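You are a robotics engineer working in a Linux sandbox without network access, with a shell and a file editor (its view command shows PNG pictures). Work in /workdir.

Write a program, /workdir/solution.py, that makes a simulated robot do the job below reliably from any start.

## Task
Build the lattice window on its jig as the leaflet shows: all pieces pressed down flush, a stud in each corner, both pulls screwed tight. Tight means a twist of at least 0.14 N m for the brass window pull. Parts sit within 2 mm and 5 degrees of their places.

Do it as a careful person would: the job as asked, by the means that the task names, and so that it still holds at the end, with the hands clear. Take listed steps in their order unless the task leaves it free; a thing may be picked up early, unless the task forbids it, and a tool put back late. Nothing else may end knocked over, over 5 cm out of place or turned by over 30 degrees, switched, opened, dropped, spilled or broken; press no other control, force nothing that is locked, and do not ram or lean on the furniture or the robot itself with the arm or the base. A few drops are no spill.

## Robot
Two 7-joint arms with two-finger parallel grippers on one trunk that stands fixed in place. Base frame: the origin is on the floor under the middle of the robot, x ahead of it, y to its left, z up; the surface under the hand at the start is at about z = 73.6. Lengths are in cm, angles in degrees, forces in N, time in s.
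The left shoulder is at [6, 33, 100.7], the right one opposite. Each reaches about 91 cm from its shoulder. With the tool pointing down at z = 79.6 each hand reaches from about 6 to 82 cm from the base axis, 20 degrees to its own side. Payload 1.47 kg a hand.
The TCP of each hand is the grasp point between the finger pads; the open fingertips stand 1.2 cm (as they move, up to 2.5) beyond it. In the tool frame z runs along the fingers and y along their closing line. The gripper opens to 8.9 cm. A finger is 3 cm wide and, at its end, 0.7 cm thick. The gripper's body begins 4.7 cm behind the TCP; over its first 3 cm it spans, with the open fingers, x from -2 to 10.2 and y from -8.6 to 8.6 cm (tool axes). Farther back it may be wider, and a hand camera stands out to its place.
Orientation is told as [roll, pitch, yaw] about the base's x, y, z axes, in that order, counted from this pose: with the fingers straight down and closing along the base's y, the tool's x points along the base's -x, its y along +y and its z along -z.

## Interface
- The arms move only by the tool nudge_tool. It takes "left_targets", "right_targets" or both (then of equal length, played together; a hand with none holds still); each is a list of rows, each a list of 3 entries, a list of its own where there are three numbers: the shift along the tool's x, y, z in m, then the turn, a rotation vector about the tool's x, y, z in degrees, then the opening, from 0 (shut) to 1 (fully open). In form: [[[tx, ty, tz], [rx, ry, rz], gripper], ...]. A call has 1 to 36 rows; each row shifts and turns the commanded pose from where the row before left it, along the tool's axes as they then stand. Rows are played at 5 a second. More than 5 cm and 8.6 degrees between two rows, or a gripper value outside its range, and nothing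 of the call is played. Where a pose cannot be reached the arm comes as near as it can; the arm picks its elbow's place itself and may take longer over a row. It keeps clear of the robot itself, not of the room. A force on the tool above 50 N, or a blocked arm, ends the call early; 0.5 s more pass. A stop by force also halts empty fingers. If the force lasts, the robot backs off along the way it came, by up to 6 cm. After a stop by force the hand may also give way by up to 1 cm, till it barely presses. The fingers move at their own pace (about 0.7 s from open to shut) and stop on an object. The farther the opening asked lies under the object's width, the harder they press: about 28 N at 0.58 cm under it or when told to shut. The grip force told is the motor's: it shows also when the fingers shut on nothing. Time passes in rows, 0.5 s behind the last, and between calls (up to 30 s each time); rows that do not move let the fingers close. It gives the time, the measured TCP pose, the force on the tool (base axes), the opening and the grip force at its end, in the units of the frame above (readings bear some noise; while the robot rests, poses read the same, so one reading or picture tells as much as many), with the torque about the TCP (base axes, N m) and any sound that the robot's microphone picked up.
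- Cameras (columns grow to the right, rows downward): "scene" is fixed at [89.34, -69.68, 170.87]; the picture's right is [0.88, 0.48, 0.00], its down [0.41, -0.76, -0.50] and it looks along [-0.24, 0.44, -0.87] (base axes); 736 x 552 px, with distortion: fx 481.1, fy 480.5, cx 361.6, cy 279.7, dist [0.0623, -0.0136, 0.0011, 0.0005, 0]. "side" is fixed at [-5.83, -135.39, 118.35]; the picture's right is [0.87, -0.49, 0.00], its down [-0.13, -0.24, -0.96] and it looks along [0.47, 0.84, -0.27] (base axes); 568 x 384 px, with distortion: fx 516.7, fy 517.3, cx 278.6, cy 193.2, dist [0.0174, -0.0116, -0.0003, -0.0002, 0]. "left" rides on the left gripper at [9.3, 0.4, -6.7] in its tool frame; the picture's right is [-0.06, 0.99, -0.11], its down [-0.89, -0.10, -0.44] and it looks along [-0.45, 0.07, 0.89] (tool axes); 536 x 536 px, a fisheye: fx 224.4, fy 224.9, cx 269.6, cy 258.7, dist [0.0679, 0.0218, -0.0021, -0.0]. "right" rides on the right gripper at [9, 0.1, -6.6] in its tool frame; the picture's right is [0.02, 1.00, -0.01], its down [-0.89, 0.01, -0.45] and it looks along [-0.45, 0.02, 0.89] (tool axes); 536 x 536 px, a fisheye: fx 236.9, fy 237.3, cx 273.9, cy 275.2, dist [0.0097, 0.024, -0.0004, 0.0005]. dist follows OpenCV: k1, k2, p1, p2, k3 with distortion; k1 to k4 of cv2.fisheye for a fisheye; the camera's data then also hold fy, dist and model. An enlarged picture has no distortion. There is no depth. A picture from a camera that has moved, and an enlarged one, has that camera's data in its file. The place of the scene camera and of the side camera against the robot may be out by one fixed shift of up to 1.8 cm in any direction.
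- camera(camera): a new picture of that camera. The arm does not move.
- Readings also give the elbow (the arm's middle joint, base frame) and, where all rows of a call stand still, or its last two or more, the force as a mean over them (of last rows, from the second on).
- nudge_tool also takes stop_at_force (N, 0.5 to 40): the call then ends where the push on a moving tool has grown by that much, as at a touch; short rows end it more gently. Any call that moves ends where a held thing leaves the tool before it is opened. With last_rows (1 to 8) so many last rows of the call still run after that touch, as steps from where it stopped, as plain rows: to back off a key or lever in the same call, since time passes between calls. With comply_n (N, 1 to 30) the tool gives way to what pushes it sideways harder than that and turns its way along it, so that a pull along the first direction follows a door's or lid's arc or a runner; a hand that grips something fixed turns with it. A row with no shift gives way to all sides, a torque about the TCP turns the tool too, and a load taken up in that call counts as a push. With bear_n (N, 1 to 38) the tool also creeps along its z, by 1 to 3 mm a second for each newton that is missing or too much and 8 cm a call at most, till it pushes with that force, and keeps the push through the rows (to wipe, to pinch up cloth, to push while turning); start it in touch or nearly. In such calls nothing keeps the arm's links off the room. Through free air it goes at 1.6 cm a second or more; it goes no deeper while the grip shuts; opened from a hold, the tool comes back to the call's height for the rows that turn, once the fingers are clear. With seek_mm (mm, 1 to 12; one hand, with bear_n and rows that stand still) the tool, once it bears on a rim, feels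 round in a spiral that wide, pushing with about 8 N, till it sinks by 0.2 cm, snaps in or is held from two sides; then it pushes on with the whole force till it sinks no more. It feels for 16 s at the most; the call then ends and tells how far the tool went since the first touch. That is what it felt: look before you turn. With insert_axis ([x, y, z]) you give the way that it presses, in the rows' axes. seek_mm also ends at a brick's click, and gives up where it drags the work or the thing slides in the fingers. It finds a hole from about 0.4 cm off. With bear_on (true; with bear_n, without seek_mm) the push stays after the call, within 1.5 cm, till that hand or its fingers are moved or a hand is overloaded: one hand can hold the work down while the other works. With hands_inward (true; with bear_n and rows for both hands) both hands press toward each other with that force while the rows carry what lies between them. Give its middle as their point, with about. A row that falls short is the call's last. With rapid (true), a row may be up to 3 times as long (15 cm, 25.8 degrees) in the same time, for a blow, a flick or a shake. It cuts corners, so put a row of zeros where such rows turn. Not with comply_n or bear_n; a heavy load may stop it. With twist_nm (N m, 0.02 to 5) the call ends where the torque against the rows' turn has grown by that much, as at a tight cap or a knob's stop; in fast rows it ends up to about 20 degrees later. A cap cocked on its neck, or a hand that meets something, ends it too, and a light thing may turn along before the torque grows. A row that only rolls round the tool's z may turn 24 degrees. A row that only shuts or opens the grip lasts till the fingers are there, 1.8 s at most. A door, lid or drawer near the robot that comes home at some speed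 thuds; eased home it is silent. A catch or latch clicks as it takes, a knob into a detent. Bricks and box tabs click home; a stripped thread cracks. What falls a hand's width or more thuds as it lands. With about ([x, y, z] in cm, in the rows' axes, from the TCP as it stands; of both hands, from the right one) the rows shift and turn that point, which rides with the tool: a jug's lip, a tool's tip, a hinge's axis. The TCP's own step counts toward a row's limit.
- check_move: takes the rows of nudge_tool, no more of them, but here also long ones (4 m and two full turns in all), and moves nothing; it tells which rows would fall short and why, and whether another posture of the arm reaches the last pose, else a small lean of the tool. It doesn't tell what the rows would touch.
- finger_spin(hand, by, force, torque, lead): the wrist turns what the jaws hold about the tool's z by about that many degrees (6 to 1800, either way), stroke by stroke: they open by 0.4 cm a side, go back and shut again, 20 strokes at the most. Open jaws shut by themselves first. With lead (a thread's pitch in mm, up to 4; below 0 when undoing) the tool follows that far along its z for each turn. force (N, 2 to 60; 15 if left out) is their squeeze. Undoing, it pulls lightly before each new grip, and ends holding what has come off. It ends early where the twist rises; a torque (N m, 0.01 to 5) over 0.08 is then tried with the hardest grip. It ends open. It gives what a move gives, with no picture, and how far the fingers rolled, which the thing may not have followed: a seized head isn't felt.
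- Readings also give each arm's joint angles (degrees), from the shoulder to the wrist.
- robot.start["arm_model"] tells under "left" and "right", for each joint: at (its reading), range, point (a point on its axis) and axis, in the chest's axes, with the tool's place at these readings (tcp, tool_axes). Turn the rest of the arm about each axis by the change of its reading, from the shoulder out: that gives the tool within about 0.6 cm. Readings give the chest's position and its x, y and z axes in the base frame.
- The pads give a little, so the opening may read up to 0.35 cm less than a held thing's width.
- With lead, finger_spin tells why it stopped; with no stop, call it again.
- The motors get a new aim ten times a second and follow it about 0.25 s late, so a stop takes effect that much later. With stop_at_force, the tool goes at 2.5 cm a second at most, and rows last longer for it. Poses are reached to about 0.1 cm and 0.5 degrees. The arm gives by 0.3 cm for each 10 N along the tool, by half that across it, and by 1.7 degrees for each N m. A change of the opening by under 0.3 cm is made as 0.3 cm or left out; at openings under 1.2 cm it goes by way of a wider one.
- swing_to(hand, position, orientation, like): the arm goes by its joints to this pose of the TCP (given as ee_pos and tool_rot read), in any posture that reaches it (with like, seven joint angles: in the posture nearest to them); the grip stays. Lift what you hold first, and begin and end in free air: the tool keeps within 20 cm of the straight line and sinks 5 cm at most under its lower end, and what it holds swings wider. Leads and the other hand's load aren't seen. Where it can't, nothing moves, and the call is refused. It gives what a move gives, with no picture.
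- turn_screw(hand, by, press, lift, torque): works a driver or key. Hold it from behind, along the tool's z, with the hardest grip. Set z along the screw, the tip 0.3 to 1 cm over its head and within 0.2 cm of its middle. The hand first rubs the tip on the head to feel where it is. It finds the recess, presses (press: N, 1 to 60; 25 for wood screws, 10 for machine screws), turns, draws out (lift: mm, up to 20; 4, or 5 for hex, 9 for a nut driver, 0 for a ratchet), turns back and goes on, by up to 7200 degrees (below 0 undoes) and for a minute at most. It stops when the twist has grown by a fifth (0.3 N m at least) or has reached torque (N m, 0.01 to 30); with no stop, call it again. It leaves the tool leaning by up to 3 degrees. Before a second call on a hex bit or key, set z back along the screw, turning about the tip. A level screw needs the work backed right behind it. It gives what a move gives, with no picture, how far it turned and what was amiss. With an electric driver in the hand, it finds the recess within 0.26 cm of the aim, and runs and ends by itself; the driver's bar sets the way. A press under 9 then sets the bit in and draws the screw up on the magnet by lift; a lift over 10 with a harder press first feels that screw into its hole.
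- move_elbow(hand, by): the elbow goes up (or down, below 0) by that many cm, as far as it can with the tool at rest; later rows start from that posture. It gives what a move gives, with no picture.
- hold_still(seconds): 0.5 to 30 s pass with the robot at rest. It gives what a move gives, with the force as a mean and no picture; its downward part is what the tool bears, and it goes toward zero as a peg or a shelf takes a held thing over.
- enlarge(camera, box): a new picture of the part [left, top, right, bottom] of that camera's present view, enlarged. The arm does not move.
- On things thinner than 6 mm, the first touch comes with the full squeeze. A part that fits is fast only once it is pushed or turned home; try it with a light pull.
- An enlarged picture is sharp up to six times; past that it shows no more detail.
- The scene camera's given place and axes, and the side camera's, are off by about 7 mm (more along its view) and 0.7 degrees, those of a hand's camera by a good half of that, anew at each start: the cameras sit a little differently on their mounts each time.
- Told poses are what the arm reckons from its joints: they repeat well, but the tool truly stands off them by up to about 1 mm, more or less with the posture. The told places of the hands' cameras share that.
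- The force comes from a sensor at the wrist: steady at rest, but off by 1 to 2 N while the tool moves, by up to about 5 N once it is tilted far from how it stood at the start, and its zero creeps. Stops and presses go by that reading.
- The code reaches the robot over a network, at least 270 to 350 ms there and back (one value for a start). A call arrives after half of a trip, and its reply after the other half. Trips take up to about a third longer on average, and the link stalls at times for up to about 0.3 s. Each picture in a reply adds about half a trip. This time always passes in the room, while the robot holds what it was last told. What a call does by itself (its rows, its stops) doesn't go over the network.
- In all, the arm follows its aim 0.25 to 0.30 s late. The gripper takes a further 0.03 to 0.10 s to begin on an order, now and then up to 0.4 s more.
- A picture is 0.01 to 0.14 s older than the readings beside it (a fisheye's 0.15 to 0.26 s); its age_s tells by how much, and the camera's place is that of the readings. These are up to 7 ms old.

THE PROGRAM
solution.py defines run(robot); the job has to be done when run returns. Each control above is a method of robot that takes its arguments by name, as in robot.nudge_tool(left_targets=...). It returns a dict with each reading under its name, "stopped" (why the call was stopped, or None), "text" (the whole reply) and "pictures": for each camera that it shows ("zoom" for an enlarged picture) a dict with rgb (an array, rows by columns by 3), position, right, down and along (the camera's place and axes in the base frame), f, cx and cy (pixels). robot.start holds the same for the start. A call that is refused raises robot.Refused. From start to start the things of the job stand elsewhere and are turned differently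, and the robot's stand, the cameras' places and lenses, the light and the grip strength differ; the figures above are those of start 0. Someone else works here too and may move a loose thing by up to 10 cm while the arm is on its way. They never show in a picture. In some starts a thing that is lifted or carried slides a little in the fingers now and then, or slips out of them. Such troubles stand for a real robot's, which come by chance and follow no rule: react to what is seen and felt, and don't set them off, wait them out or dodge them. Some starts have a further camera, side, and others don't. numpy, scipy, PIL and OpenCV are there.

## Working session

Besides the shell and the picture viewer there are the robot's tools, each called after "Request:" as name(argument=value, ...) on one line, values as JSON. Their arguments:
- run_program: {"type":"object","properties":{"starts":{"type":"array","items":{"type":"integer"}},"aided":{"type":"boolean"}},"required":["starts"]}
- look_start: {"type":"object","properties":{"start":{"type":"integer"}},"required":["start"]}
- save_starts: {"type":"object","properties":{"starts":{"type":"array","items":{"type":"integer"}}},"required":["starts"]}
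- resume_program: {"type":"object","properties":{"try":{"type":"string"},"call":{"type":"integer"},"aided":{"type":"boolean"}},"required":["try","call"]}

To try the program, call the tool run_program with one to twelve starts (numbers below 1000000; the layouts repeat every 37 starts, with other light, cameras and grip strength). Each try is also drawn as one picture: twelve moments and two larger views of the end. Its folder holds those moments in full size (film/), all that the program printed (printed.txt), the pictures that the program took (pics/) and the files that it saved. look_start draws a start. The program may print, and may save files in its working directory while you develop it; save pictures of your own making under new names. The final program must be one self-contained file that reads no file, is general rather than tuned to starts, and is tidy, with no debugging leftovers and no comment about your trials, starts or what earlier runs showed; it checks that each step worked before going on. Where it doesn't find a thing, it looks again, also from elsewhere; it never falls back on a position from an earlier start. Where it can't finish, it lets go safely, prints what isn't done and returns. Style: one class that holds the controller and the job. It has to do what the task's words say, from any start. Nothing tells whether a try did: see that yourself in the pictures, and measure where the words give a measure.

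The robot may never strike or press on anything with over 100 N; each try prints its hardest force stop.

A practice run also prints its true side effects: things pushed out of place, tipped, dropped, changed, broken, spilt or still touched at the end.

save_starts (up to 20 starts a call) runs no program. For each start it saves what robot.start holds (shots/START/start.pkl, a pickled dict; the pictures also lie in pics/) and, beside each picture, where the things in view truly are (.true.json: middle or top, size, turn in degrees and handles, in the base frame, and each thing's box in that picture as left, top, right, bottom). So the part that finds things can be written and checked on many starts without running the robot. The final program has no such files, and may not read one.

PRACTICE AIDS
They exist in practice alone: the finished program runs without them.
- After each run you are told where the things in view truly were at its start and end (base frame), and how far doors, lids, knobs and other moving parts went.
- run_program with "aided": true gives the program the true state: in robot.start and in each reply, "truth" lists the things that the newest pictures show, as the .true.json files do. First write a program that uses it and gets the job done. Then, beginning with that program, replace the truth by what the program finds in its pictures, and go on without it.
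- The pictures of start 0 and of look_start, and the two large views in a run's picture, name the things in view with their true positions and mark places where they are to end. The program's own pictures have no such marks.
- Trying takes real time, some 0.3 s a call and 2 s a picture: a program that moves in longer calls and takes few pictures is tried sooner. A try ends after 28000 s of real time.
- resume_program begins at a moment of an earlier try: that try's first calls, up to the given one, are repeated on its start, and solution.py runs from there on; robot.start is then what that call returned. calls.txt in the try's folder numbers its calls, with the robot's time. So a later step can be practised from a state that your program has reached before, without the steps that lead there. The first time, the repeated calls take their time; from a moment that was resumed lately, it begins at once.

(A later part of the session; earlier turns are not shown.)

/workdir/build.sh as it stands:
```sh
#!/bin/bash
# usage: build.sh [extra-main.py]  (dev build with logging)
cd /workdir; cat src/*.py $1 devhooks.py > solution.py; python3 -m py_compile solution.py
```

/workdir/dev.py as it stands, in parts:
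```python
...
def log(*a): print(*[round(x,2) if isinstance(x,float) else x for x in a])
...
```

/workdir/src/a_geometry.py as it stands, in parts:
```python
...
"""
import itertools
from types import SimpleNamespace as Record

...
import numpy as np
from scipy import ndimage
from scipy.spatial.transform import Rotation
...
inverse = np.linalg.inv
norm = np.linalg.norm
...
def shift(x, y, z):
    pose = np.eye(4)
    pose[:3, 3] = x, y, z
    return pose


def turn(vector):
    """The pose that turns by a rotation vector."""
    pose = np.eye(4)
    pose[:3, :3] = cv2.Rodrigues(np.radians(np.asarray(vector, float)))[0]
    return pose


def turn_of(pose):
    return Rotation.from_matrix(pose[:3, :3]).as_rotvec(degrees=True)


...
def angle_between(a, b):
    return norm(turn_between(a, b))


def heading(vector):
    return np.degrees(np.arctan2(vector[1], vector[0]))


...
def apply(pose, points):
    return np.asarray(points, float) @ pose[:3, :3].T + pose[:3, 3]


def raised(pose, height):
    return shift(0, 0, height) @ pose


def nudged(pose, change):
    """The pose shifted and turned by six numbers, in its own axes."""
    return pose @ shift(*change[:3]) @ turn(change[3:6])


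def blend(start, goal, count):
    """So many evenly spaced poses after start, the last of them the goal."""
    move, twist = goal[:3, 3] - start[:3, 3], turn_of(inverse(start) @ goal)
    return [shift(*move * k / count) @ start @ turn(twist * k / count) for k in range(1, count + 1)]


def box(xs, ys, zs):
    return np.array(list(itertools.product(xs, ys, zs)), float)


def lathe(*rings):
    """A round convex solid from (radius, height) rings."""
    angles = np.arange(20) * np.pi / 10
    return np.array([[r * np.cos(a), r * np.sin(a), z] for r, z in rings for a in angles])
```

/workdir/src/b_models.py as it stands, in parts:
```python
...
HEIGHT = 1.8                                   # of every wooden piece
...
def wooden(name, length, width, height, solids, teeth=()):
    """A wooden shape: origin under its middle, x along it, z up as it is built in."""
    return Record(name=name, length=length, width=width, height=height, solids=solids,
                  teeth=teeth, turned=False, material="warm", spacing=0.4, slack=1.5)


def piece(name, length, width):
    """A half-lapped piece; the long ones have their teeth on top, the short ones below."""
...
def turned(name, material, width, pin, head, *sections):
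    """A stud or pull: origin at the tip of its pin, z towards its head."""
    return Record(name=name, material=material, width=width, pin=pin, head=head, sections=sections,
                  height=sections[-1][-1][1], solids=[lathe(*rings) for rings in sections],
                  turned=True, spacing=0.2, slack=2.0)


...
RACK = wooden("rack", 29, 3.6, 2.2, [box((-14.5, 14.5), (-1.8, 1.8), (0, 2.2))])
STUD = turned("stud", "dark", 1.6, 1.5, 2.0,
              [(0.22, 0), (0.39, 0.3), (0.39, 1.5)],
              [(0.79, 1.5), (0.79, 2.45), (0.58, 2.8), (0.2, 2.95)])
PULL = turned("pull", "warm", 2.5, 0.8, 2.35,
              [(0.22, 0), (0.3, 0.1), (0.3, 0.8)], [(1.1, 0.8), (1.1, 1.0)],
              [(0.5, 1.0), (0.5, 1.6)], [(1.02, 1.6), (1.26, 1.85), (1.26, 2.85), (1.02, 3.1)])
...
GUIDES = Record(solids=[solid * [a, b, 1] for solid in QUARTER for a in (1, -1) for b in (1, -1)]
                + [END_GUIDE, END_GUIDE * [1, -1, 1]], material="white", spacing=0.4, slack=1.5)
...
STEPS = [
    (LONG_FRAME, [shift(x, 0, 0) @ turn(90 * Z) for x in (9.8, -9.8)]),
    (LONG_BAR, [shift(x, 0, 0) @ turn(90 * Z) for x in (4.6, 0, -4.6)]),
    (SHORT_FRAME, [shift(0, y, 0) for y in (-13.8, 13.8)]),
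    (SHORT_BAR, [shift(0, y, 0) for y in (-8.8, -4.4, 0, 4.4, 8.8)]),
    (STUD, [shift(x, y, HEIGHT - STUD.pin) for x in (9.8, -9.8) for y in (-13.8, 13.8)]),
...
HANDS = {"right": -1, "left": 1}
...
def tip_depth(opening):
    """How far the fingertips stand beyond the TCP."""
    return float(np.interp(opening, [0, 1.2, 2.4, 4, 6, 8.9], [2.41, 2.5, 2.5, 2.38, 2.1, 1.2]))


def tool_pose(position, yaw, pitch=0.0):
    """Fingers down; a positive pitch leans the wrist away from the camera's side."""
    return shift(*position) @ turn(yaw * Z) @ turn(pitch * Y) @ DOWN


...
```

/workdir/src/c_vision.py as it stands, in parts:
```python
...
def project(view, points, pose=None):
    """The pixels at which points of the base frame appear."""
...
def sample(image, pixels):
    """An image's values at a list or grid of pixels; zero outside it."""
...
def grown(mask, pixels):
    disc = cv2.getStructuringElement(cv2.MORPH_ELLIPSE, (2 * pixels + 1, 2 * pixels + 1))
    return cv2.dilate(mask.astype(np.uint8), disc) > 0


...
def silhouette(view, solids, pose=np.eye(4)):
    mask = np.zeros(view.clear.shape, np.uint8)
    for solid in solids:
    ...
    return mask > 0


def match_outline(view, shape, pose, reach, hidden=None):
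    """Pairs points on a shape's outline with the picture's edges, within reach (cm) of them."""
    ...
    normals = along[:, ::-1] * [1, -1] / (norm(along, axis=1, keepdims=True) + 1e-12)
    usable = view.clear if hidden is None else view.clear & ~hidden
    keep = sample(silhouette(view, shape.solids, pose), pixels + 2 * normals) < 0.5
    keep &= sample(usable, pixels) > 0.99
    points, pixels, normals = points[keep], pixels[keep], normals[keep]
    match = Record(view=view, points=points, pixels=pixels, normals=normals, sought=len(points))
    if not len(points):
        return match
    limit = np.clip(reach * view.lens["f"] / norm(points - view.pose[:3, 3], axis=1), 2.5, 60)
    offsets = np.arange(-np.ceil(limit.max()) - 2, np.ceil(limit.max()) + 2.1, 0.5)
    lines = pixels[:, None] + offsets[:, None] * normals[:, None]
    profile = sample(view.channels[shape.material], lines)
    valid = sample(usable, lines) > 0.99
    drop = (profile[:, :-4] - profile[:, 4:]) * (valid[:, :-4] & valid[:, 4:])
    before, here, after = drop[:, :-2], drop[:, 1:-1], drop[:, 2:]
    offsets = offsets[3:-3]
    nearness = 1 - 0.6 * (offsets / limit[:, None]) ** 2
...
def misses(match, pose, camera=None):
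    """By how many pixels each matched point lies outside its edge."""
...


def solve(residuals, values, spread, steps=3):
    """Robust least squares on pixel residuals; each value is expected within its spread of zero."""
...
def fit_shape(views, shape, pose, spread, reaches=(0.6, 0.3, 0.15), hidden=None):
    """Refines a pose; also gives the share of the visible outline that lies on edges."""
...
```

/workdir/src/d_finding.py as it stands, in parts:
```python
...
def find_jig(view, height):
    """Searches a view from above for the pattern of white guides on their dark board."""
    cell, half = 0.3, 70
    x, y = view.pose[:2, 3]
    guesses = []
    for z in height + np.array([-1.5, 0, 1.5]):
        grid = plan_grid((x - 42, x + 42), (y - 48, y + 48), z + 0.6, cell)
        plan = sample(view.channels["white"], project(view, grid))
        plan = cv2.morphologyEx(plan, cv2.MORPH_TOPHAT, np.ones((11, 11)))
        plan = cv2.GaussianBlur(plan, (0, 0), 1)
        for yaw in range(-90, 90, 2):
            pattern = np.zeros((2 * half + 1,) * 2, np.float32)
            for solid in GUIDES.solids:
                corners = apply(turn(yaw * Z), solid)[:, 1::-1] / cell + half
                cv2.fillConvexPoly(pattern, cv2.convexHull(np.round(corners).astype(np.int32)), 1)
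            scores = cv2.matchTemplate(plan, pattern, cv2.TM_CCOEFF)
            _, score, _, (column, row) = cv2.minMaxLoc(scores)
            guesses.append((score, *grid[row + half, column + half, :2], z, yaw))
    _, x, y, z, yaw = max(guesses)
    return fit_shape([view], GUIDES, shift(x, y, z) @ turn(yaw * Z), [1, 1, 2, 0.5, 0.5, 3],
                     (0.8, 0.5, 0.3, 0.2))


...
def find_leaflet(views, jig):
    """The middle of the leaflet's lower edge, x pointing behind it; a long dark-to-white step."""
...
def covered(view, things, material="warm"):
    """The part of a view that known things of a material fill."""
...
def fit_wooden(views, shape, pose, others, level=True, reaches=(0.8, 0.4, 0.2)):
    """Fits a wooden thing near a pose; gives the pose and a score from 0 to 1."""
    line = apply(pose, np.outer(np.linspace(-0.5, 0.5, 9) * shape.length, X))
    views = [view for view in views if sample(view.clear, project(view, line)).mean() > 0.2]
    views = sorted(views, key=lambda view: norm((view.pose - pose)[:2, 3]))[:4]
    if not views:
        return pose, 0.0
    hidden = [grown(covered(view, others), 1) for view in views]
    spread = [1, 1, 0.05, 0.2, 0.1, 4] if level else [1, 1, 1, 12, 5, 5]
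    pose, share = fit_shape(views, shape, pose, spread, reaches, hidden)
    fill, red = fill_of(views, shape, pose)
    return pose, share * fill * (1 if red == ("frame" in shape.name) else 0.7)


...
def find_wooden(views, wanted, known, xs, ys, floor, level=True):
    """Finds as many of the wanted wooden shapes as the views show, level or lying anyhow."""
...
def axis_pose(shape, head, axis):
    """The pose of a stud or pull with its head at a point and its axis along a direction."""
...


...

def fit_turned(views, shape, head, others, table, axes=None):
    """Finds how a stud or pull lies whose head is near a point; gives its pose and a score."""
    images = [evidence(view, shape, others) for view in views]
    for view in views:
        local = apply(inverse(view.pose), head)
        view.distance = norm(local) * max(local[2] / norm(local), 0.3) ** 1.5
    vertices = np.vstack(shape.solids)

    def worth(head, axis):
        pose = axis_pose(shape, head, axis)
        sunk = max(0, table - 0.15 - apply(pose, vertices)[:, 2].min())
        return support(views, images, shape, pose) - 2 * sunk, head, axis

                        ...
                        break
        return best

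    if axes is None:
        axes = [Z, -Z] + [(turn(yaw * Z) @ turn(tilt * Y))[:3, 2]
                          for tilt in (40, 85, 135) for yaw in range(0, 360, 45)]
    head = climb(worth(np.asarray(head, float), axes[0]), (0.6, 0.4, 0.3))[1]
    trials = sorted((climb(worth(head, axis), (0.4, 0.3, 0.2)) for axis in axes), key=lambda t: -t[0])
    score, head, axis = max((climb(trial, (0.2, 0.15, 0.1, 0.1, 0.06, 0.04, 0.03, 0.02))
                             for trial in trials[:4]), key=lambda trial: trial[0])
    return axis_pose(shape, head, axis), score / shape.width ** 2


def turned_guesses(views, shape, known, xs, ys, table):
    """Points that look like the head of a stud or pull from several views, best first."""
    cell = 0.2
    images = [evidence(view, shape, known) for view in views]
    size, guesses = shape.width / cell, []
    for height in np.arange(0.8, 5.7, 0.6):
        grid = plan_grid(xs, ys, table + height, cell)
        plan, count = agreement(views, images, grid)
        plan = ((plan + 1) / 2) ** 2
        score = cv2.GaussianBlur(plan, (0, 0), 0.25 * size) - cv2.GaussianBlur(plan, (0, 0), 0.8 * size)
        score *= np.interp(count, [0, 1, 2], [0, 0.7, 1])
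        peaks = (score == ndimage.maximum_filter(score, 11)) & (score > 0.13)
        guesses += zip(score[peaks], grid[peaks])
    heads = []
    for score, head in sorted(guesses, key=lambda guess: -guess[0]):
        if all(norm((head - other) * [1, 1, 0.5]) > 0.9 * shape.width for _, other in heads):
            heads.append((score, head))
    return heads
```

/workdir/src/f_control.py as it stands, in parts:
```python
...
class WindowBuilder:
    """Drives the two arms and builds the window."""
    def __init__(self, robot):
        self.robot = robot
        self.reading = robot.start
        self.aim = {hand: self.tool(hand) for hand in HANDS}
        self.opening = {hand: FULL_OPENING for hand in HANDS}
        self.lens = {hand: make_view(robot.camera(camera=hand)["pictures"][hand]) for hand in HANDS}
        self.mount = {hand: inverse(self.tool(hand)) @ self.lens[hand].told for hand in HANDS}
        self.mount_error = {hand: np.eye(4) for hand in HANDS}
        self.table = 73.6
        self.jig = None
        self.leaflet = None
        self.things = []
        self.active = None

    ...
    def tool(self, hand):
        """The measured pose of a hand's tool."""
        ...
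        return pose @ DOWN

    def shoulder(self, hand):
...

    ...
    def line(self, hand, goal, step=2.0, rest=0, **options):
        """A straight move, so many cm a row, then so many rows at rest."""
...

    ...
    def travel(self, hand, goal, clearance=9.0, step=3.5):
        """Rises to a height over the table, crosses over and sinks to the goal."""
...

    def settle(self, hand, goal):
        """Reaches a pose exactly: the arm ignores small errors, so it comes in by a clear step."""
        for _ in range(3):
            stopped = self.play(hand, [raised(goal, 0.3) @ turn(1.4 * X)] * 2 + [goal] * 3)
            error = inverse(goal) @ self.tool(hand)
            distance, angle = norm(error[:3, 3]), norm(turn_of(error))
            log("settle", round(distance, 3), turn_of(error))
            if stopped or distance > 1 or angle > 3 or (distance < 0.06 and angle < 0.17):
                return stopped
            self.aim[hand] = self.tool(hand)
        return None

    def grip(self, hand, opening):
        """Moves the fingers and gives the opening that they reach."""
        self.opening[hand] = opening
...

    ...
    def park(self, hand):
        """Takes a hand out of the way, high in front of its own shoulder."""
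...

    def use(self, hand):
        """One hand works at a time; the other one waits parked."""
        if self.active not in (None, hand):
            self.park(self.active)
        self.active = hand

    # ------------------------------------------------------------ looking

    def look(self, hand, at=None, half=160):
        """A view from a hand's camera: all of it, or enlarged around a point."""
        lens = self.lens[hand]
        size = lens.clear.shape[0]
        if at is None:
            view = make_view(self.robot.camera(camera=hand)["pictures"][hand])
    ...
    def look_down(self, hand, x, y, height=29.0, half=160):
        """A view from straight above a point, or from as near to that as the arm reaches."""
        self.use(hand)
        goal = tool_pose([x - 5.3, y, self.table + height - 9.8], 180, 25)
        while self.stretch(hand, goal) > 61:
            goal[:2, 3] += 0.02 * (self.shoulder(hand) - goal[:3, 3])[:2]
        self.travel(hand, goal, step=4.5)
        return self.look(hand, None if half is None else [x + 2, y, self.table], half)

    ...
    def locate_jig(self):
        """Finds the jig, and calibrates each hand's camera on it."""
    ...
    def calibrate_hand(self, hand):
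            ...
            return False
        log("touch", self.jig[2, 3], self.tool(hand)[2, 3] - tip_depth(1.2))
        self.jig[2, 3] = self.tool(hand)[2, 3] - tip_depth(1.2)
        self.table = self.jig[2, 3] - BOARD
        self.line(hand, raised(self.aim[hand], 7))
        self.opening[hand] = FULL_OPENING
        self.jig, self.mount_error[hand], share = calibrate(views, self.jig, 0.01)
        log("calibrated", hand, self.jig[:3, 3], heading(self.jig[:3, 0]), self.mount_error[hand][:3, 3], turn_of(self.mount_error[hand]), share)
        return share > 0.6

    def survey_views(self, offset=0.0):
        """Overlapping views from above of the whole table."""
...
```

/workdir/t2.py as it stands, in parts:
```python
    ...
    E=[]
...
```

```bash
cd /workdir; cat > ed.py <<'EOF'
def sub(f,*pairs):
    p='/workdir/src/'+f; s=open(p).read()
    for a,b in zip(pairs[::2],pairs[1::2]):
        assert s.count(a)==1,(s.count(a),a)
        s=s.replace(a,b)
    open(p,'w').write(s)
def func(f,name,new):
    """replace a whole def (top level or method) by new text"""
    import re
    p='/workdir/src/'+f; s=open(p).read()
    m=re.search(r'^( *)def '+name+r'\(',s,re.M); ind=len(m.group(1))
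    e=re.compile(r'\n+(?=^ {0,%d}\S)|\n*\Z'%ind,re.M).search(s,m.end())
    open(p,'w').write(s[:m.start()]+(new.strip('\n')+s[e.start():] if new else s[e.end():]))
EOF
python3 - <<'EOF'
from ed import *
func('c_vision.py','fit_shape','''
def fit_outlines(sights, pose, spread, reaches):
    """Refines a pose from (view, shape, hidden mask) triples.

    Also gives the share of the visible outline that lies on edges.
    """
    change = np.zeros(7)

    def residuals(values):
        moved = nudged(pose, values)
        return np.concatenate([misses(match, moved) for match in matches]) + values[6]

    for reach in reaches:
        matches = [match_outline(view, shape, nudged(pose, change), reach, hidden)
                   for view, shape, hidden in sights]
        change = solve(residuals, change, [*spread, 0.15])
    sought = max(sum(match.sought for match in matches), 15)
    return nudged(pose, change), (np.abs(residuals(change)) < 2.5).sum() / sought
''')
sub('c_vision.py',"axis=1), 2.5, 60)","axis=1), 3, 60)")
sub('b_models.py',"spacing=0.4, slack=1.5)\n\n\ndef piece","spacing=0.4)\n\n\ndef piece",", slack=2.0","",", slack=1.5","")
sub('d_finding.py','''fit_shape([view], GUIDES, shift(x, y, z) @ turn(yaw * Z), [1, 1, 2, 0.5, 0.5, 3],
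                     (0.8, 0.5, 0.3, 0.2))''','''fit_outlines([(view, GUIDES, None)], shift(x, y, z) @ turn(yaw * Z),
                        [1, 1, 2, 0.5, 0.5, 3], (0.8, 0.5, 0.3, 0.2))''',
"    hidden = [grown(covered(view, others), 1) for view in views]","    sights = [(view, shape, grown(covered(view, others), 1)) for view in views]",
"fit_shape(views, shape, pose, spread, reaches, hidden)","fit_outlines(sights, pose, spread, reaches)",
"    return axis_pose(shape, head, axis), score / shape.width ** 2",
'''    pose = axis_pose(shape, head, axis)
    return pose, float(np.mean([contrast(view, image, shape, pose) for view, image in zip(views, images)]))''',
"    score, head, axis = max((climb","    _, head, axis = max((climb","                             for trial in trials[:4]","                         for trial in trials[:4]",
"def fit_turned(",'''def contrast(view, image, shape, pose):
    """From 0 to 1, how much more a silhouette looks like its shape than the band around it does."""
    inside = silhouette(view, shape.solids, pose)
    band = grown(inside, int(np.clip(0.6 * view.lens["f"] / view.distance, 3, 30))) & ~inside
    if not inside.any():
        return 0.0
    return (image[inside] > -0.5).mean() - (image[band] > 0.2).mean()


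def fit_turned(''',
"[0, 0.7, 1]","[0, 0.5, 1]")
func('f_control.py','settle','''
    def settle(self, hand, goal):
        """Comes down onto a pose by a clear step, since the arm ignores very small ones."""
        for _ in range(3):
            stopped = self.line(hand, raised(goal, 0.35), 1.0) or self.play(hand, [goal] * 3)
            error = inverse(goal) @ self.tool(hand)
            distance, angle = norm(error[:3, 3]), norm(turn_of(error))
            if stopped or distance > 1 or angle > 4:
                return stopped or "the pose is out of reach"
            if distance < 0.075 and angle < 0.45:
                break
            self.aim[hand] = blend(goal, self.tool(hand), 5)[3]
        return None
''')
sub('f_control.py',"        self.active = hand\n","""        self.active = hand
        self.place_jig(self.jig_for.get(hand, self.jig))

    def place_jig(self, jig):
        self.jig = jig
        for thing in self.things:
            if thing.place is not None:
                thing.pose = jig @ thing.place
""","        self.jig = None\n","        self.jig = None\n        self.jig_for = {}\n","        return share > 0.6\n","        self.jig_for[hand] = self.jig\n        return share > 0.6\n",
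"[x + 2, y, self.table]","[x + 5, y, self.table]")
sub('a_geometry.py',"import itertools\n","import functools\nimport itertools\n")
EOF
cat > src/e_room.py <<'EOF'
# ---------------------------------------------------------------- room for the hand

@functools.lru_cache(maxsize=None)
def hand_points(opening):
    """Points on the undersides of the fingers, gripper, camera and wrist, in the tool's frame."""
    pad, tip = opening / 2, tip_depth(opening)
    across, links = np.linspace(-1.5, 1.5, 9), np.linspace(0, 1, 6)[:, None]
    side = np.vstack([
        box(across, (pad, pad + 0.35, pad + 0.7), (tip, tip - 0.55)),
        box(across, (pad, pad + 0.9, pad + 1.25), (tip - 1.1,)),
        box(across[::2], (pad, pad + 1.25), (tip - 2, tip - 3, tip - 4.3)),
        *[(1 - links) * [1.5 * x, pad + 1.5, tip - 4.3] + links * [x, 6.3 + 0.26 * opening, tip - 7.4]
          for x in (-1, 1)]])
    return np.vstack([side, side * [1, -1, 1],
                      box((-2, 0, 2), np.linspace(-5.5, 5.5, 7), (-5.5,)),
                      box((-5.2,), (-1.7, 0, 1.7), (-9, -13.5)),
                      box((9.2, 10.2), (-1.6, 0, 1.6), (-5.9,)),
                      box((7.6, 11.7), (-1.6, 0, 1.6), (-7.9,)),
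                      lathe((5.5, -19), (6.5, -24), (6.5, -28))[::2]])


def prism(middle, direction, half_length, half_width, radius, top):
    """An obstacle: a rounded rectangle that stands on the table."""
    yaw = np.radians(heading(direction))
    return [*middle[:2], np.cos(yaw), np.sin(yaw), half_length, half_width, radius, top]


def prisms_of(thing):
    shape, pose = thing.shape, thing.pose
    if shape.turned:
        return [prism(apply(pose, solid).mean(0), pose[:3, 2],
                      np.ptp(solid[:, 2]) / 2 * norm(pose[:2, 2]) * 0.6, 0, solid[:, 0].max(),
                      apply(pose, solid)[:, 2].max()) for solid in shape.solids]
    across = np.cross(Z, pose[:3, 0])
    cuts = np.linspace(-0.5, 0.5, 2 if abs(pose[2, 0]) < 0.01 else 7) * shape.length
    parts = [apply(pose, box(ends, (-shape.width / 2, shape.width / 2), (0, shape.height)))
             for ends in zip(cuts, cuts[1:])]
    return [prism(part.mean(0), pose[:3, 0], (cuts[1] - cuts[0]) / 2, np.ptp(part @ across) / 2,
                  0, part[:, 2].max()) for part in parts]


def jig_prisms(jig):
    solids = GUIDES.solids + [box((-12.2, 12.2), (-16.2, 16.2), (0,))]
    return [prism(apply(jig, solid).mean(0), jig[:3, 0], *np.ptp(solid[:, :2], axis=0) / 2,
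                  0, apply(jig, solid)[:, 2].max()) for solid in solids]


def gap_to(prisms, points):
    """The least distance of points from obstacles, below zero inside one; 3 cm at the most."""
    points = points[points[:, 2] < prisms[:, 7].max() + 3]
    if not len(points):
        return 3.0
    middle = points[:, :2].mean(0)
    span = norm(points[:, :2] - middle, axis=1).max() + norm(prisms[:, 4:6], axis=1) + 4
    x, y, cos, sin, length, width, radius, top = prisms[norm(prisms[:, :2] - middle, axis=1) < span].T
    dx, dy, above = points[:, :1] - x, points[:, 1:2] - y, points[:, 2:] - top
    a, b = np.abs(dx * cos + dy * sin) - length, np.abs(dy * cos - dx * sin) - width
    beside = np.hypot(np.maximum(a, 0), np.maximum(b, 0)) + np.minimum(np.maximum(a, b), 0) - radius
    gaps = np.hypot(np.maximum(beside, 0), np.maximum(above, 0)) + np.minimum(np.maximum(beside, above), 0)
    return float(gaps.min(initial=3.0))


def bar_grasp(along, yaw, pitch, depth, top=HEIGHT):
    """The tool's pose in a piece's frame, its lowest corner so deep under the piece's top."""
    tip = [along, 0, top - depth + 1.5 * np.sin(np.radians(pitch))]
    return tool_pose(tip, yaw, pitch) @ shift(0, 0, -2.5)


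def tipped(shape, pose, angle):
    """A piece's pose when it is tipped over one of its long lower edges."""
    edge = -np.sign(angle) * shape.width / 2
    return pose @ shift(0, edge, 0) @ turn(angle * X) @ shift(0, -edge, 0)


EOF
cat > src/g_pieces.py <<'EOF'
    # ------------------------------------------------------------ planning

    def obstacles(self, *ignored):
        things = [thing for thing in self.things if all(thing is not other for other in ignored)]
        return np.array(jig_prisms(self.jig) + [part for thing in things for part in prisms_of(thing)])

    def others(self, thing):
        return [other for other in self.things if other is not thing]

    def loose(self, shape):
        return [thing for thing in self.things if thing.shape is shape and thing.place is None]

    def strain(self, hand, pose):
        """A cost that grows near the limits of the arm, and is infinite beyond them."""
        stretch = self.stretch(hand, pose)
        if stretch > 64.0:
            return np.inf
        twist = abs(heading(-apply(inverse(pose), self.shoulder(hand))))
        if twist > 150:
            return np.inf
        if self.leaflet is not None:
            x, y, z = apply(inverse(self.leaflet) @ pose, hand_points(4.0)).T
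            if ((0.85 * x - 0.53 * z > -1.0) & (np.abs(y) < 23.5) & (z < 30)).any():
                return np.inf
        return 0.25 * max(0, stretch - 61.5) ** 2 + 0.03 * max(0, twist - 110)

    def best_opening(self, pose, width, obstacles, spares=(1.6, 1.1, 0.7, 0.45)):
        """The opening that leaves the fingers the most play at a grasp, and that play."""
        options = []
        for spare in spares:
            opening = round(width + spare, 2)
            points = apply(pose, hand_points(opening))
            floor = points[:, 2].min() - self.table + 0.15
            options.append((min(gap_to(obstacles, points), spare / 2, floor, 0.5), opening))
            if options[-1][0] >= min(spare / 2, 0.5):
                break
        return max(options)[::-1]

    def piece_grasps(self, thing):
        """The ways in which either hand can take a piece as it lies."""
        shape, obstacles, grasps = thing.shape, self.obstacles(thing), []
        depths = (1.35, 0.95, 0.65) if shape.length > 25 else (1.05, 0.65)
        for along, yaw, pitch in itertools.product(shape.teeth, (0, 180), (0, 10, 19, 28)):
            pose = thing.pose @ bar_grasp(along, yaw, pitch, 1.0)
            strains = {hand: self.strain(hand, pose) for hand in HANDS}
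            for depth in depths if min(strains.values()) < np.inf else ():
                hold = bar_grasp(along, yaw, pitch, depth)
                opening, play = self.best_opening(thing.pose @ hold, shape.width, obstacles)
                cost = (0.12 * abs(along) + 0.04 * pitch + 2.5 * (depths[0] - depth)
                        + 40 * max(0, 0.45 - play) ** 2)
                grasps += [Record(hand=hand, hold=hold, opening=opening, play=play, cost=cost + strain, note=(along, yaw, pitch, depth))
                           for hand, strain in strains.items() if play > 0.04 and strain < np.inf]
                if play >= 0.45:
                    break
        return sorted(grasps, key=lambda grasp: grasp.cost)

    def piece_plan(self, shape, grasps, place):
        """The best of the grasps to set a piece into a place, tipped if the place is far off."""
        best = Record(cost=np.inf)
        for grasp in grasps:
            if grasp.cost >= best.cost:
                break
            for end in (place, place @ turn(180 * Z)):
                for lean in (0, 7, 13, 19, 25, 30) if shape.length > 25 else (0,):
                    target = tipped(shape, end, lean * np.sign(end[0, 1]))
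                    pose = self.jig @ target @ grasp.hold
                    cost = grasp.cost + 0.13 * lean + self.strain(grasp.hand, raised(pose, 1))
                    if cost < best.cost:
                        best = Record(cost=cost, grasp=grasp, place=place, target=target, lean=lean)
        return best

    def next_piece(self, shape, places):
        """Shares the free places out among the loose pieces, and gives the easiest move."""
        things = self.loose(shape)[:len(places)]
        plans = [[self.piece_plan(shape, grasps, place) for place in places]
                 for grasps in map(self.piece_grasps, things)]
        costs = np.array([[min(plan.cost, 30) + 0.0005 * norm(thing.pose - self.jig @ place) ** 2
                           for plan, place in zip(row, places)] for row, thing in zip(plans, things)])
        row, column = min(zip(*linear_sum_assignment(costs)), key=lambda pair: costs[pair])
        return things[row], plans[row][column]

    # ------------------------------------------------------------ the wooden pieces

    def take_piece(self, thing, grasp):
        """Looks at a piece again from just above it, grips it and lifts it."""
        hand, shape = grasp.hand, thing.shape
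        self.use(hand)
        self.opening[hand] = grasp.opening
        if self.travel(hand, raised(thing.pose @ grasp.hold, 6.5)):
            return False
        pose, score = fit_wooden([self.look(hand)], shape, thing.pose, self.others(thing))
        log("take", shape.name, hand, grasp.note, grasp.opening, grasp.play, "moved", (pose - thing.pose)[:3, 3], turn_of(inverse(thing.pose) @ pose), score)
        if score < 0.6:
            return False
        thing.pose = pose
        return self.close_on(hand, pose @ grasp.hold, shape.width, 2.0)

    def close_on(self, hand, pose, width, height):
        """Sinks by a height onto a grasp, shuts the fingers and lifts what has the given width."""
        stopped = (self.settle(hand, raised(pose, height))
                   or self.line(hand, pose, 0.4, rest=1, stop_at_force=5))
        held = not stopped and abs(self.grip(hand, 0.0) - width + 0.1) < 0.35
        log("  closed", stopped, self.reading[hand + "_width"], self.reading[hand + "_grasp_force"], self.reading[hand + "_contact_force"], (self.tool(hand) - pose)[:3, 3])
        if not held and not stopped:
            self.grip(hand, max(self.reading[hand + "_width"], width) + 0.6)
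        lifts = [raised(self.aim[hand], rise) for rise in (0.3, 0.8, 1.5, 2.5, 3.7, 5)]
        return not self.play(hand, lifts) and held

    def holds(self, hand, shape):
        return abs(self.reading[hand + "_width"] - shape.width + 0.1) < 0.4

    def sight_jig(self, view, hidden):
        """The jig's pose as this view shows it, from its guides and the pieces already on it."""
        built = [thing for thing in self.things if thing.place is not None]
        loose = [thing for thing in self.things if thing.place is None or thing.shape.turned]
        hidden = hidden | grown(covered(view, loose) | covered(view, loose, "dark"), 3)
        sights = [(view, GUIDES, hidden | grown(covered(view, built), 2))]
        solids = [apply(thing.place, solid) for thing in built if not thing.shape.turned
                  for solid in thing.shape.solids]
        if solids:
            sights.append((view, Record(solids=solids, material="warm", spacing=0.4), hidden))
        jig, share = fit_outlines(sights, self.jig, [0.2, 0.2, 0.1, 0.15, 0.15, 0.3], (0.35, 0.2, 0.12))
        log("  jig seen", (jig - self.jig)[:3, 3], turn_of(inverse(self.jig) @ jig), share)
        return jig if share > 0.45 else self.jig

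    def sight_held_piece(self, view, thing, hold):
        """How the hand truly holds a piece, which may have slid; None if it isn't to be seen."""
        sights = [(view, thing.shape, grown(covered(view, self.others(thing)), 1))]
        spread = [0.6, 0.08, 0.4, 1.0, 4.0, 0.7]
        best = None, 0.0
        for slide, swing in itertools.product((0, -1, 1), (0, -5, 5, -11, 11)):
            guess = view.tool @ shift(slide, 0, 2) @ turn(swing * Y) @ shift(0, 0, -2) @ inverse(hold)
            best = max(best, fit_outlines(sights, guess, spread, (0.6, 0.4, 0.25, 0.12)),
                       key=lambda fit: fit[1])
            if best[1] > 0.8:
                break
        pose, share = best
        log("  in hand", (hold @ inverse(view.tool) @ pose)[:3, 3], turn_of(hold @ inverse(view.tool) @ pose), share) if pose is not None else None
        return inverse(pose) @ view.tool if share > 0.45 else None

    def set_piece(self, thing, plan):
        """Carries a held piece over its place, lines it up by sight and lowers it in."""
        hand, hold, shape = plan.grasp.hand, plan.grasp.hold, thing.shape
        hover, entered = (1.6, 0.45) if shape.length > 25 else (2.4, 0.7)
        self.travel(hand, raised(self.jig @ plan.target @ hold, hover + 2), step=3.0)
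        for attempt in range(6):
            if not self.holds(hand, shape):
                return False
            view = self.look(hand)
            seen = self.sight_held_piece(view, thing, hold)
            hold = hold if seen is None else seen
            thing.pose = view.tool @ inverse(hold)
            goal = self.sight_jig(view, ~view.clear) @ plan.target @ hold
            self.settle(hand, raised(goal, hover))
            if attempt == 0 and norm((goal - view.tool)[:2] * [8, 8, 8, 1]) > 0.5:
                continue
            stopped = self.line(hand, raised(goal, -0.1), 0.25, stop_at_force=8 + 3 * attempt)
            left = self.tool(hand)[2, 3] - goal[2, 3]
            log("  lowered", bool(stopped), "left", left, (self.tool(hand) - goal)[:2, 3], self.reading[hand + "_contact_force"], self.reading[hand + "_wrist_torque"], self.reading.get("sound"))
            if left < entered:
                self.release(hand, shape.width + (1.5 if plan.lean else 0.9))
                thing.place, thing.pose = plan.place, self.jig @ plan.place
                return True
            self.line(hand, raised(goal, hover), 1.0, rest=2)
        return False

    def release(self, hand, opening, rise=3.0):
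        self.grip(hand, opening)
        self.line(hand, raised(self.aim[hand], rise), 0.8)

    def press(self, point, yaw, force=36):
        """Presses shut fingertips on a point of the jig's frame; gives how proud of it they stop."""
        options = []
        for hand, twist, pitch in itertools.product(HANDS, range(0, 360, 30), (0, 10, 20, 30, 38)):
            corner = shift(1.4 if pitch else 0, 0, -tip_depth(0))
            pose = tool_pose(point, yaw + twist, pitch) @ corner
            strain = self.strain(hand, self.jig @ pose)
            if strain < np.inf:
                swing = norm(turn_of(inverse(self.aim[hand]) @ self.jig @ pose))
                options.append((strain + 0.04 * pitch + 0.01 * swing + 2 * (hand != self.active), hand, pose))
        standing = [part for thing in self.things if thing.shape.turned for part in prisms_of(thing)]
        for _, hand, pose in sorted(options, key=lambda option: option[0]):
            self.use(hand)
            pose = self.jig @ pose
            self.opening[hand] = 0.0
            near = norm((self.aim[hand] - self.jig)[:2, 3]) < 20
            self.travel(hand, raised(pose, 1.6), clearance=7.5 if near else 9)
            stopped = self.line(hand, raised(pose, -1.7), 0.35, stop_at_force=force)
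            proud = apply(self.tool(hand), hand_points(0.0))[:, 2].min() - apply(self.jig, point)[2]
            log("  press", hand, np.array(point), "pitch", angle_between(pose[:3, 2], -Z), "proud", proud, (stopped or "")[15:60], self.reading[hand + "_contact_force"], [l for l in self.reading["text"].split("\n")[20:] if "stopped" not in l])
            self.line(hand, raised(pose, 1.6), 1.0)
            return proud
        return np.inf

    def press_piece(self, thing):
        """Presses a piece down in its middle and near both ends; gives the worst height left."""
        stations = (2.2, -11, 11) if thing.shape.length > 25 else (0, -8, 8)
        return max(self.press(apply(thing.place, [x, 0, HEIGHT]), heading(thing.place[:3, 0]))
                   for x in stations)

EOF
sed -i 's/^from scipy import ndimage/from scipy import ndimage\nfrom scipy.optimize import linear_sum_assignment/' src/a_geometry.py
cat > x_main.py <<'EOF'

def run(robot):
    b=WindowBuilder(robot)
    for h in HANDS: b.park(h)
    b.locate_jig()
    V=b.survey_views(); x,y=b.jig[:2,3]; xs,ys=(x-32,x+38),(y-75,y+70)
    b.leaflet=find_leaflet(V,b.jig)
    b.things=find_wooden(V,[RACK]+[s for s,p in STEPS[:4] for _ in p],[],xs,ys,b.table)
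    for sh,n in ((STUD,4),(PULL,2)):
        for s,h in turned_guesses(V,sh,b.things,xs,ys,b.table)[:n]:
            vs=sorted([v for v in V if sample(v.clear,project(v,[h]))[0]>.9],key=lambda v:norm(v.pose[:3,3]-h))[:3]
            P,sc=fit_turned(vs,sh,h,b.things,b.table); b.things.append(Record(shape=sh,pose=P,place=None)); log(sh.name,float(s),P[:3,3],P[:3,2],sc)
    for shape,places in STEPS[:4]:
        for _ in places:
            free=[p for p in places if not any(t.place is p for t in b.things)]
            thing,plan=b.next_piece(shape,free)
            log('plan',shape.name,plan.cost,plan.place[:2,3],plan.lean)
            if not (b.take_piece(thing,plan.grasp) and b.set_piece(thing,plan)): return
            b.press_piece(thing)
    b.opening[b.active]=8.9
    b.look_down(b.active,*b.jig[:2,3])
EOF
./build.sh x_main.py; python3 t2.py runs/006_start6 runs/006_start13 | grep -v "^  0.[12]"
```

```text
Traceback (most recent call last):
  File "/workdir/t2.py", line 1, in <module>
    from dev import *
  File "/workdir/dev.py", line 3, in <module>
    for f in sorted(glob.glob('/workdir/src/*.py')): exec(compile(open(f).read(),f,'exec'))
                                                          ~~~~~~~^^^^^^^^^^^^^^^^^^^^^^^^^
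  File "/workdir/src/g_pieces.py", line 3
    def obstacles(self, *ignored):
IndentationError: unexpected indent
```

Request:
run_program(starts=[18], aided=true)

```text
start 18: the program ran to its end; ended at 236 s after 111 calls; force stops 0; side effects: none; picture: runs/007_start18/film.png
truly, at the start (base frame, cm): long frame piece middle [58.3, -35.4, 74.5], turned 179.0 degrees; long frame piece middle [61.8, 25.0, 74.5], turned -4.0 degrees; long lattice bar middle [63.9, 30.9, 74.5], turned 2.0 degrees; long lattice bar middle [65.4, -27.5, 74.5], turned -6.0 degrees; long lattice bar middle [68.8, 49.8, 74.5], turned 34.0 degrees; short frame piece middle [54.8, -41.1, 74.5], turned -175.0 degrees; short frame piece middle [67.1, 35.4, 74.5], turned 177.0 degrees; short lattice bar middle [63.7, -31.6, 74.5], turned 0.0 degrees; short lattice bar middle [57.1, 19.6, 74.5], turned -173.0 degrees; short lattice bar middle [65.8, -18.9, 74.5], turned 4.0 degrees; short lattice bar middle [69.8, -54.0, 74.5], turned -2.0 degrees; short lattice bar middle [59.0, -47.2, 74.5], turned 9.0 degrees; iron corner stud middle [44.9, -6.3, 75.1], turned 67.0 degrees; iron corner stud middle [51.5, -21.0, 75.1], turned -79.0 degrees; iron corner stud middle [44.1, -13.2, 75.1], turned -140.0 degrees; iron corner stud middle [43.4, 11.5, 75.1], turned -79.0 degrees
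truly, at the end (base frame, cm): long frame piece middle [76.6, -0.8, 75.7], turned -90.0 degrees; long frame piece middle [57.0, -0.6, 75.7], turned -90.0 degrees; long lattice bar middle [63.8, 30.8, 74.5], turned 2.0 degrees; long lattice bar middle [65.4, -27.5, 74.5], turned -6.0 degrees; long lattice bar middle [68.8, 49.8, 74.5], turned 34.0 degrees; short frame piece middle [54.8, -41.1, 74.5], turned -175.0 degrees; short frame piece middle [67.1, 35.4, 74.5], turned 177.0 degrees; short lattice bar middle [63.7, -31.6, 74.5], turned 0.0 degrees; short lattice bar middle [57.1, 19.6, 74.5], turned -173.0 degrees; short lattice bar middle [65.8, -18.9, 74.5], turned 4.0 degrees; short lattice bar middle [69.8, -54.0, 74.5], turned -2.0 degrees; short lattice bar middle [59.0, -47.2, 74.5], turned 9.0 degrees; iron corner stud middle [44.9, -6.3, 75.1], turned 67.0 degrees; iron corner stud middle [51.5, -21.0, 75.1], turned -79.0 degrees; iron corner stud middle [44.1, -13.2, 75.1], turned -140.0 degrees; iron corner stud middle [43.4, 11.5, 75.1], turned -79.0 degrees
an long frame piece 2.64 [9.8 0. ] 7
[168] take long frame piece right (-11.0, 180, 10, 1.35) 4.0 0.5 moved [-0.04 -0.01  0.01] [ 0.  -0.  -0.1] 0.69
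[178]   closed None 2.4 25.2 [0.3, -0.1, 0.4] [-0.    0.03 -0.05]
[184]   in hand [-0.04 -0.03  0.09] [-0.4  -0.27  0.21] 0.98
[184]   jig seen [ 0.01  0.   -0.  ] [ 0.01 -0.06 -0.02] 0.83
[190]   lowered False left 0.18 [ 0.03 -0.02] [-1.3, -0.5, 4.1] [-0.09, 0.15, 0.01] None
[200]   press right [9.8 2.2 1.8] pitch 30.0 proud -0.01  [-6.0, -2.3, 19.1] []
[206]   press right [  9.8 -11.    1.8] pitch 20.0 proud -0.01  [-9.6, -2.5, 21.4] []
[214]   press right [ 9.8 11.   1.8] pitch 38.0 proud 0.03  [-5.1, -3.4, 17.6] []
[216] plan long lattice bar 0.26 [-4.6  0. ] 0
[224] take long lattice bar left (-2.2, 180, 0, 1.35) 2.8 0.5 moved [0.12 0.   0.01] [-0.01 -0.02 -0.08] 0.99
[234]   closed None 1.2 24.7 [0.4, -0.4, 0.4] [ 0.04  0.01 -0.03]
```

```bash
cd /workdir; cut -c1-170 runs/007_start18/printed.txt | tail -n +6
```

```text
[97] leaflet 0.39 85.41 0.02 13.5
[97]   wood short frame piece [ 54.9  -41.24  73.63] 5.27 [0.81]
[97]   wood short frame piece [67.08 35.31 73.63] 177.1 [0.81]
[97]   wood long lattice bar [ 65.47 -27.53  73.72] 173.69 [0.78]
[97]   wood short lattice bar [ 65.84 -18.99  73.66] 4.19 [0.73]
[97]   wood short lattice bar [ 69.98 -54.19  73.7 ] 177.73 [0.72]
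[97]   wood short lattice bar [ 63.78 -31.65  73.67] -0.28 [0.75]
[97]   wood short lattice bar [ 59.23 -47.39  73.64] 8.97 [0.65]
[97] stud 0.55 [43.65 11.18 76.84] [-0.16  0.13 -0.98] 0.71
[97] stud 0.53 [ 51.83 -20.97  76.8 ] [-0.12 -0.01 -0.99] 0.63
[97] stud 0.51 [ 44.47 -13.2   76.75] [-0.18  0.   -0.98] 0.64
[97] stud 0.51 [45.01 -6.6  77.97] [ 0.   0.1 -1. ] 0.55
[97] pull 0.65 [ 50.8  -31.13  73.66] [-0.01  0.    1.  ] 0.9
[97] pull 0.64 [ 75.79 -24.36  73.63] [-0.03  0.    1.  ] 0.89
[97] plan long frame piece 0.26 [-9.8  0. ] 0
[113] take long frame piece left (2.2, 0, 0, 1.35) 4.0 0.5 moved [ 0.16  0.02 -0.  ] [ 0.    0.03 -0.1 ] 0.64
[123]   closed None 2.4 24.8 [0.3, -0.3, 0.1] [-0.   -0.02  0.03]
[129]   in hand [ 0.02  0.02 -0.06] [-0.27  0.05  0.11] 0.98
[129]   jig seen [-0.01  0.03 -0.01] [-0.07 -0.   -0.13] 1.0
[137]   lowered False left 0.04 [ 0.01 -0.03] [0.8, -1.4, 1.5] [-0.16, 0.03, 0.02] None
[145]   press left [-9.8  2.2  1.8] pitch 0.0 proud 0.02  [-10.1, 7.4, 26.3] []
[152]   press left [ -9.8 -11.    1.8] pitch 0.0 proud -0.01  [-9.1, 8.6, 24.1] []
[159]   press left [-9.8 11.   1.8] pitch 0.0 proud -0.0  [-13.3, 6.2, 29.8] []
[161] plan long frame piece 2.64 [9.8 0. ] 7
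[168] take long frame piece right (-11.0, 180, 10, 1.35) 4.0 0.5 moved [-0.04 -0.01  0.01] [ 0.  -0.  -0.1] 0.69
[178]   closed None 2.4 25.2 [0.3, -0.1, 0.4] [-0.    0.03 -0.05]
[184]   in hand [-0.04 -0.03  0.09] [-0.4  -0.27  0.21] 0.98
[184]   jig seen [ 0.01  0.   -0.  ] [ 0.01 -0.06 -0.02] 0.83
[190]   lowered False left 0.18 [ 0.03 -0.02] [-1.3, -0.5, 4.1] [-0.09, 0.15, 0.01] None
[200]   press right [9.8 2.2 1.8] pitch 30.0 proud -0.01  [-6.0, -2.3, 19.1] []
[206]   press right [  9.8 -11.    1.8] pitch 20.0 proud -0.01  [-9.6, -2.5, 21.4] []
[214]   press right [ 9.8 11.   1.8] pitch 38.0 proud 0.03  [-5.1, -3.4, 17.6] []
[216] plan long lattice bar 0.26 [-4.6  0. ] 0
[224] take long lattice bar left (-2.2, 180, 0, 1.35) 2.8 0.5 moved [0.12 0.   0.01] [-0.01 -0.02 -0.08] 0.99
[234]   closed None 1.2 24.7 [0.4, -0.4, 0.4] [ 0.04  0.01 -0.03]
                                                                                                                                                                          
```

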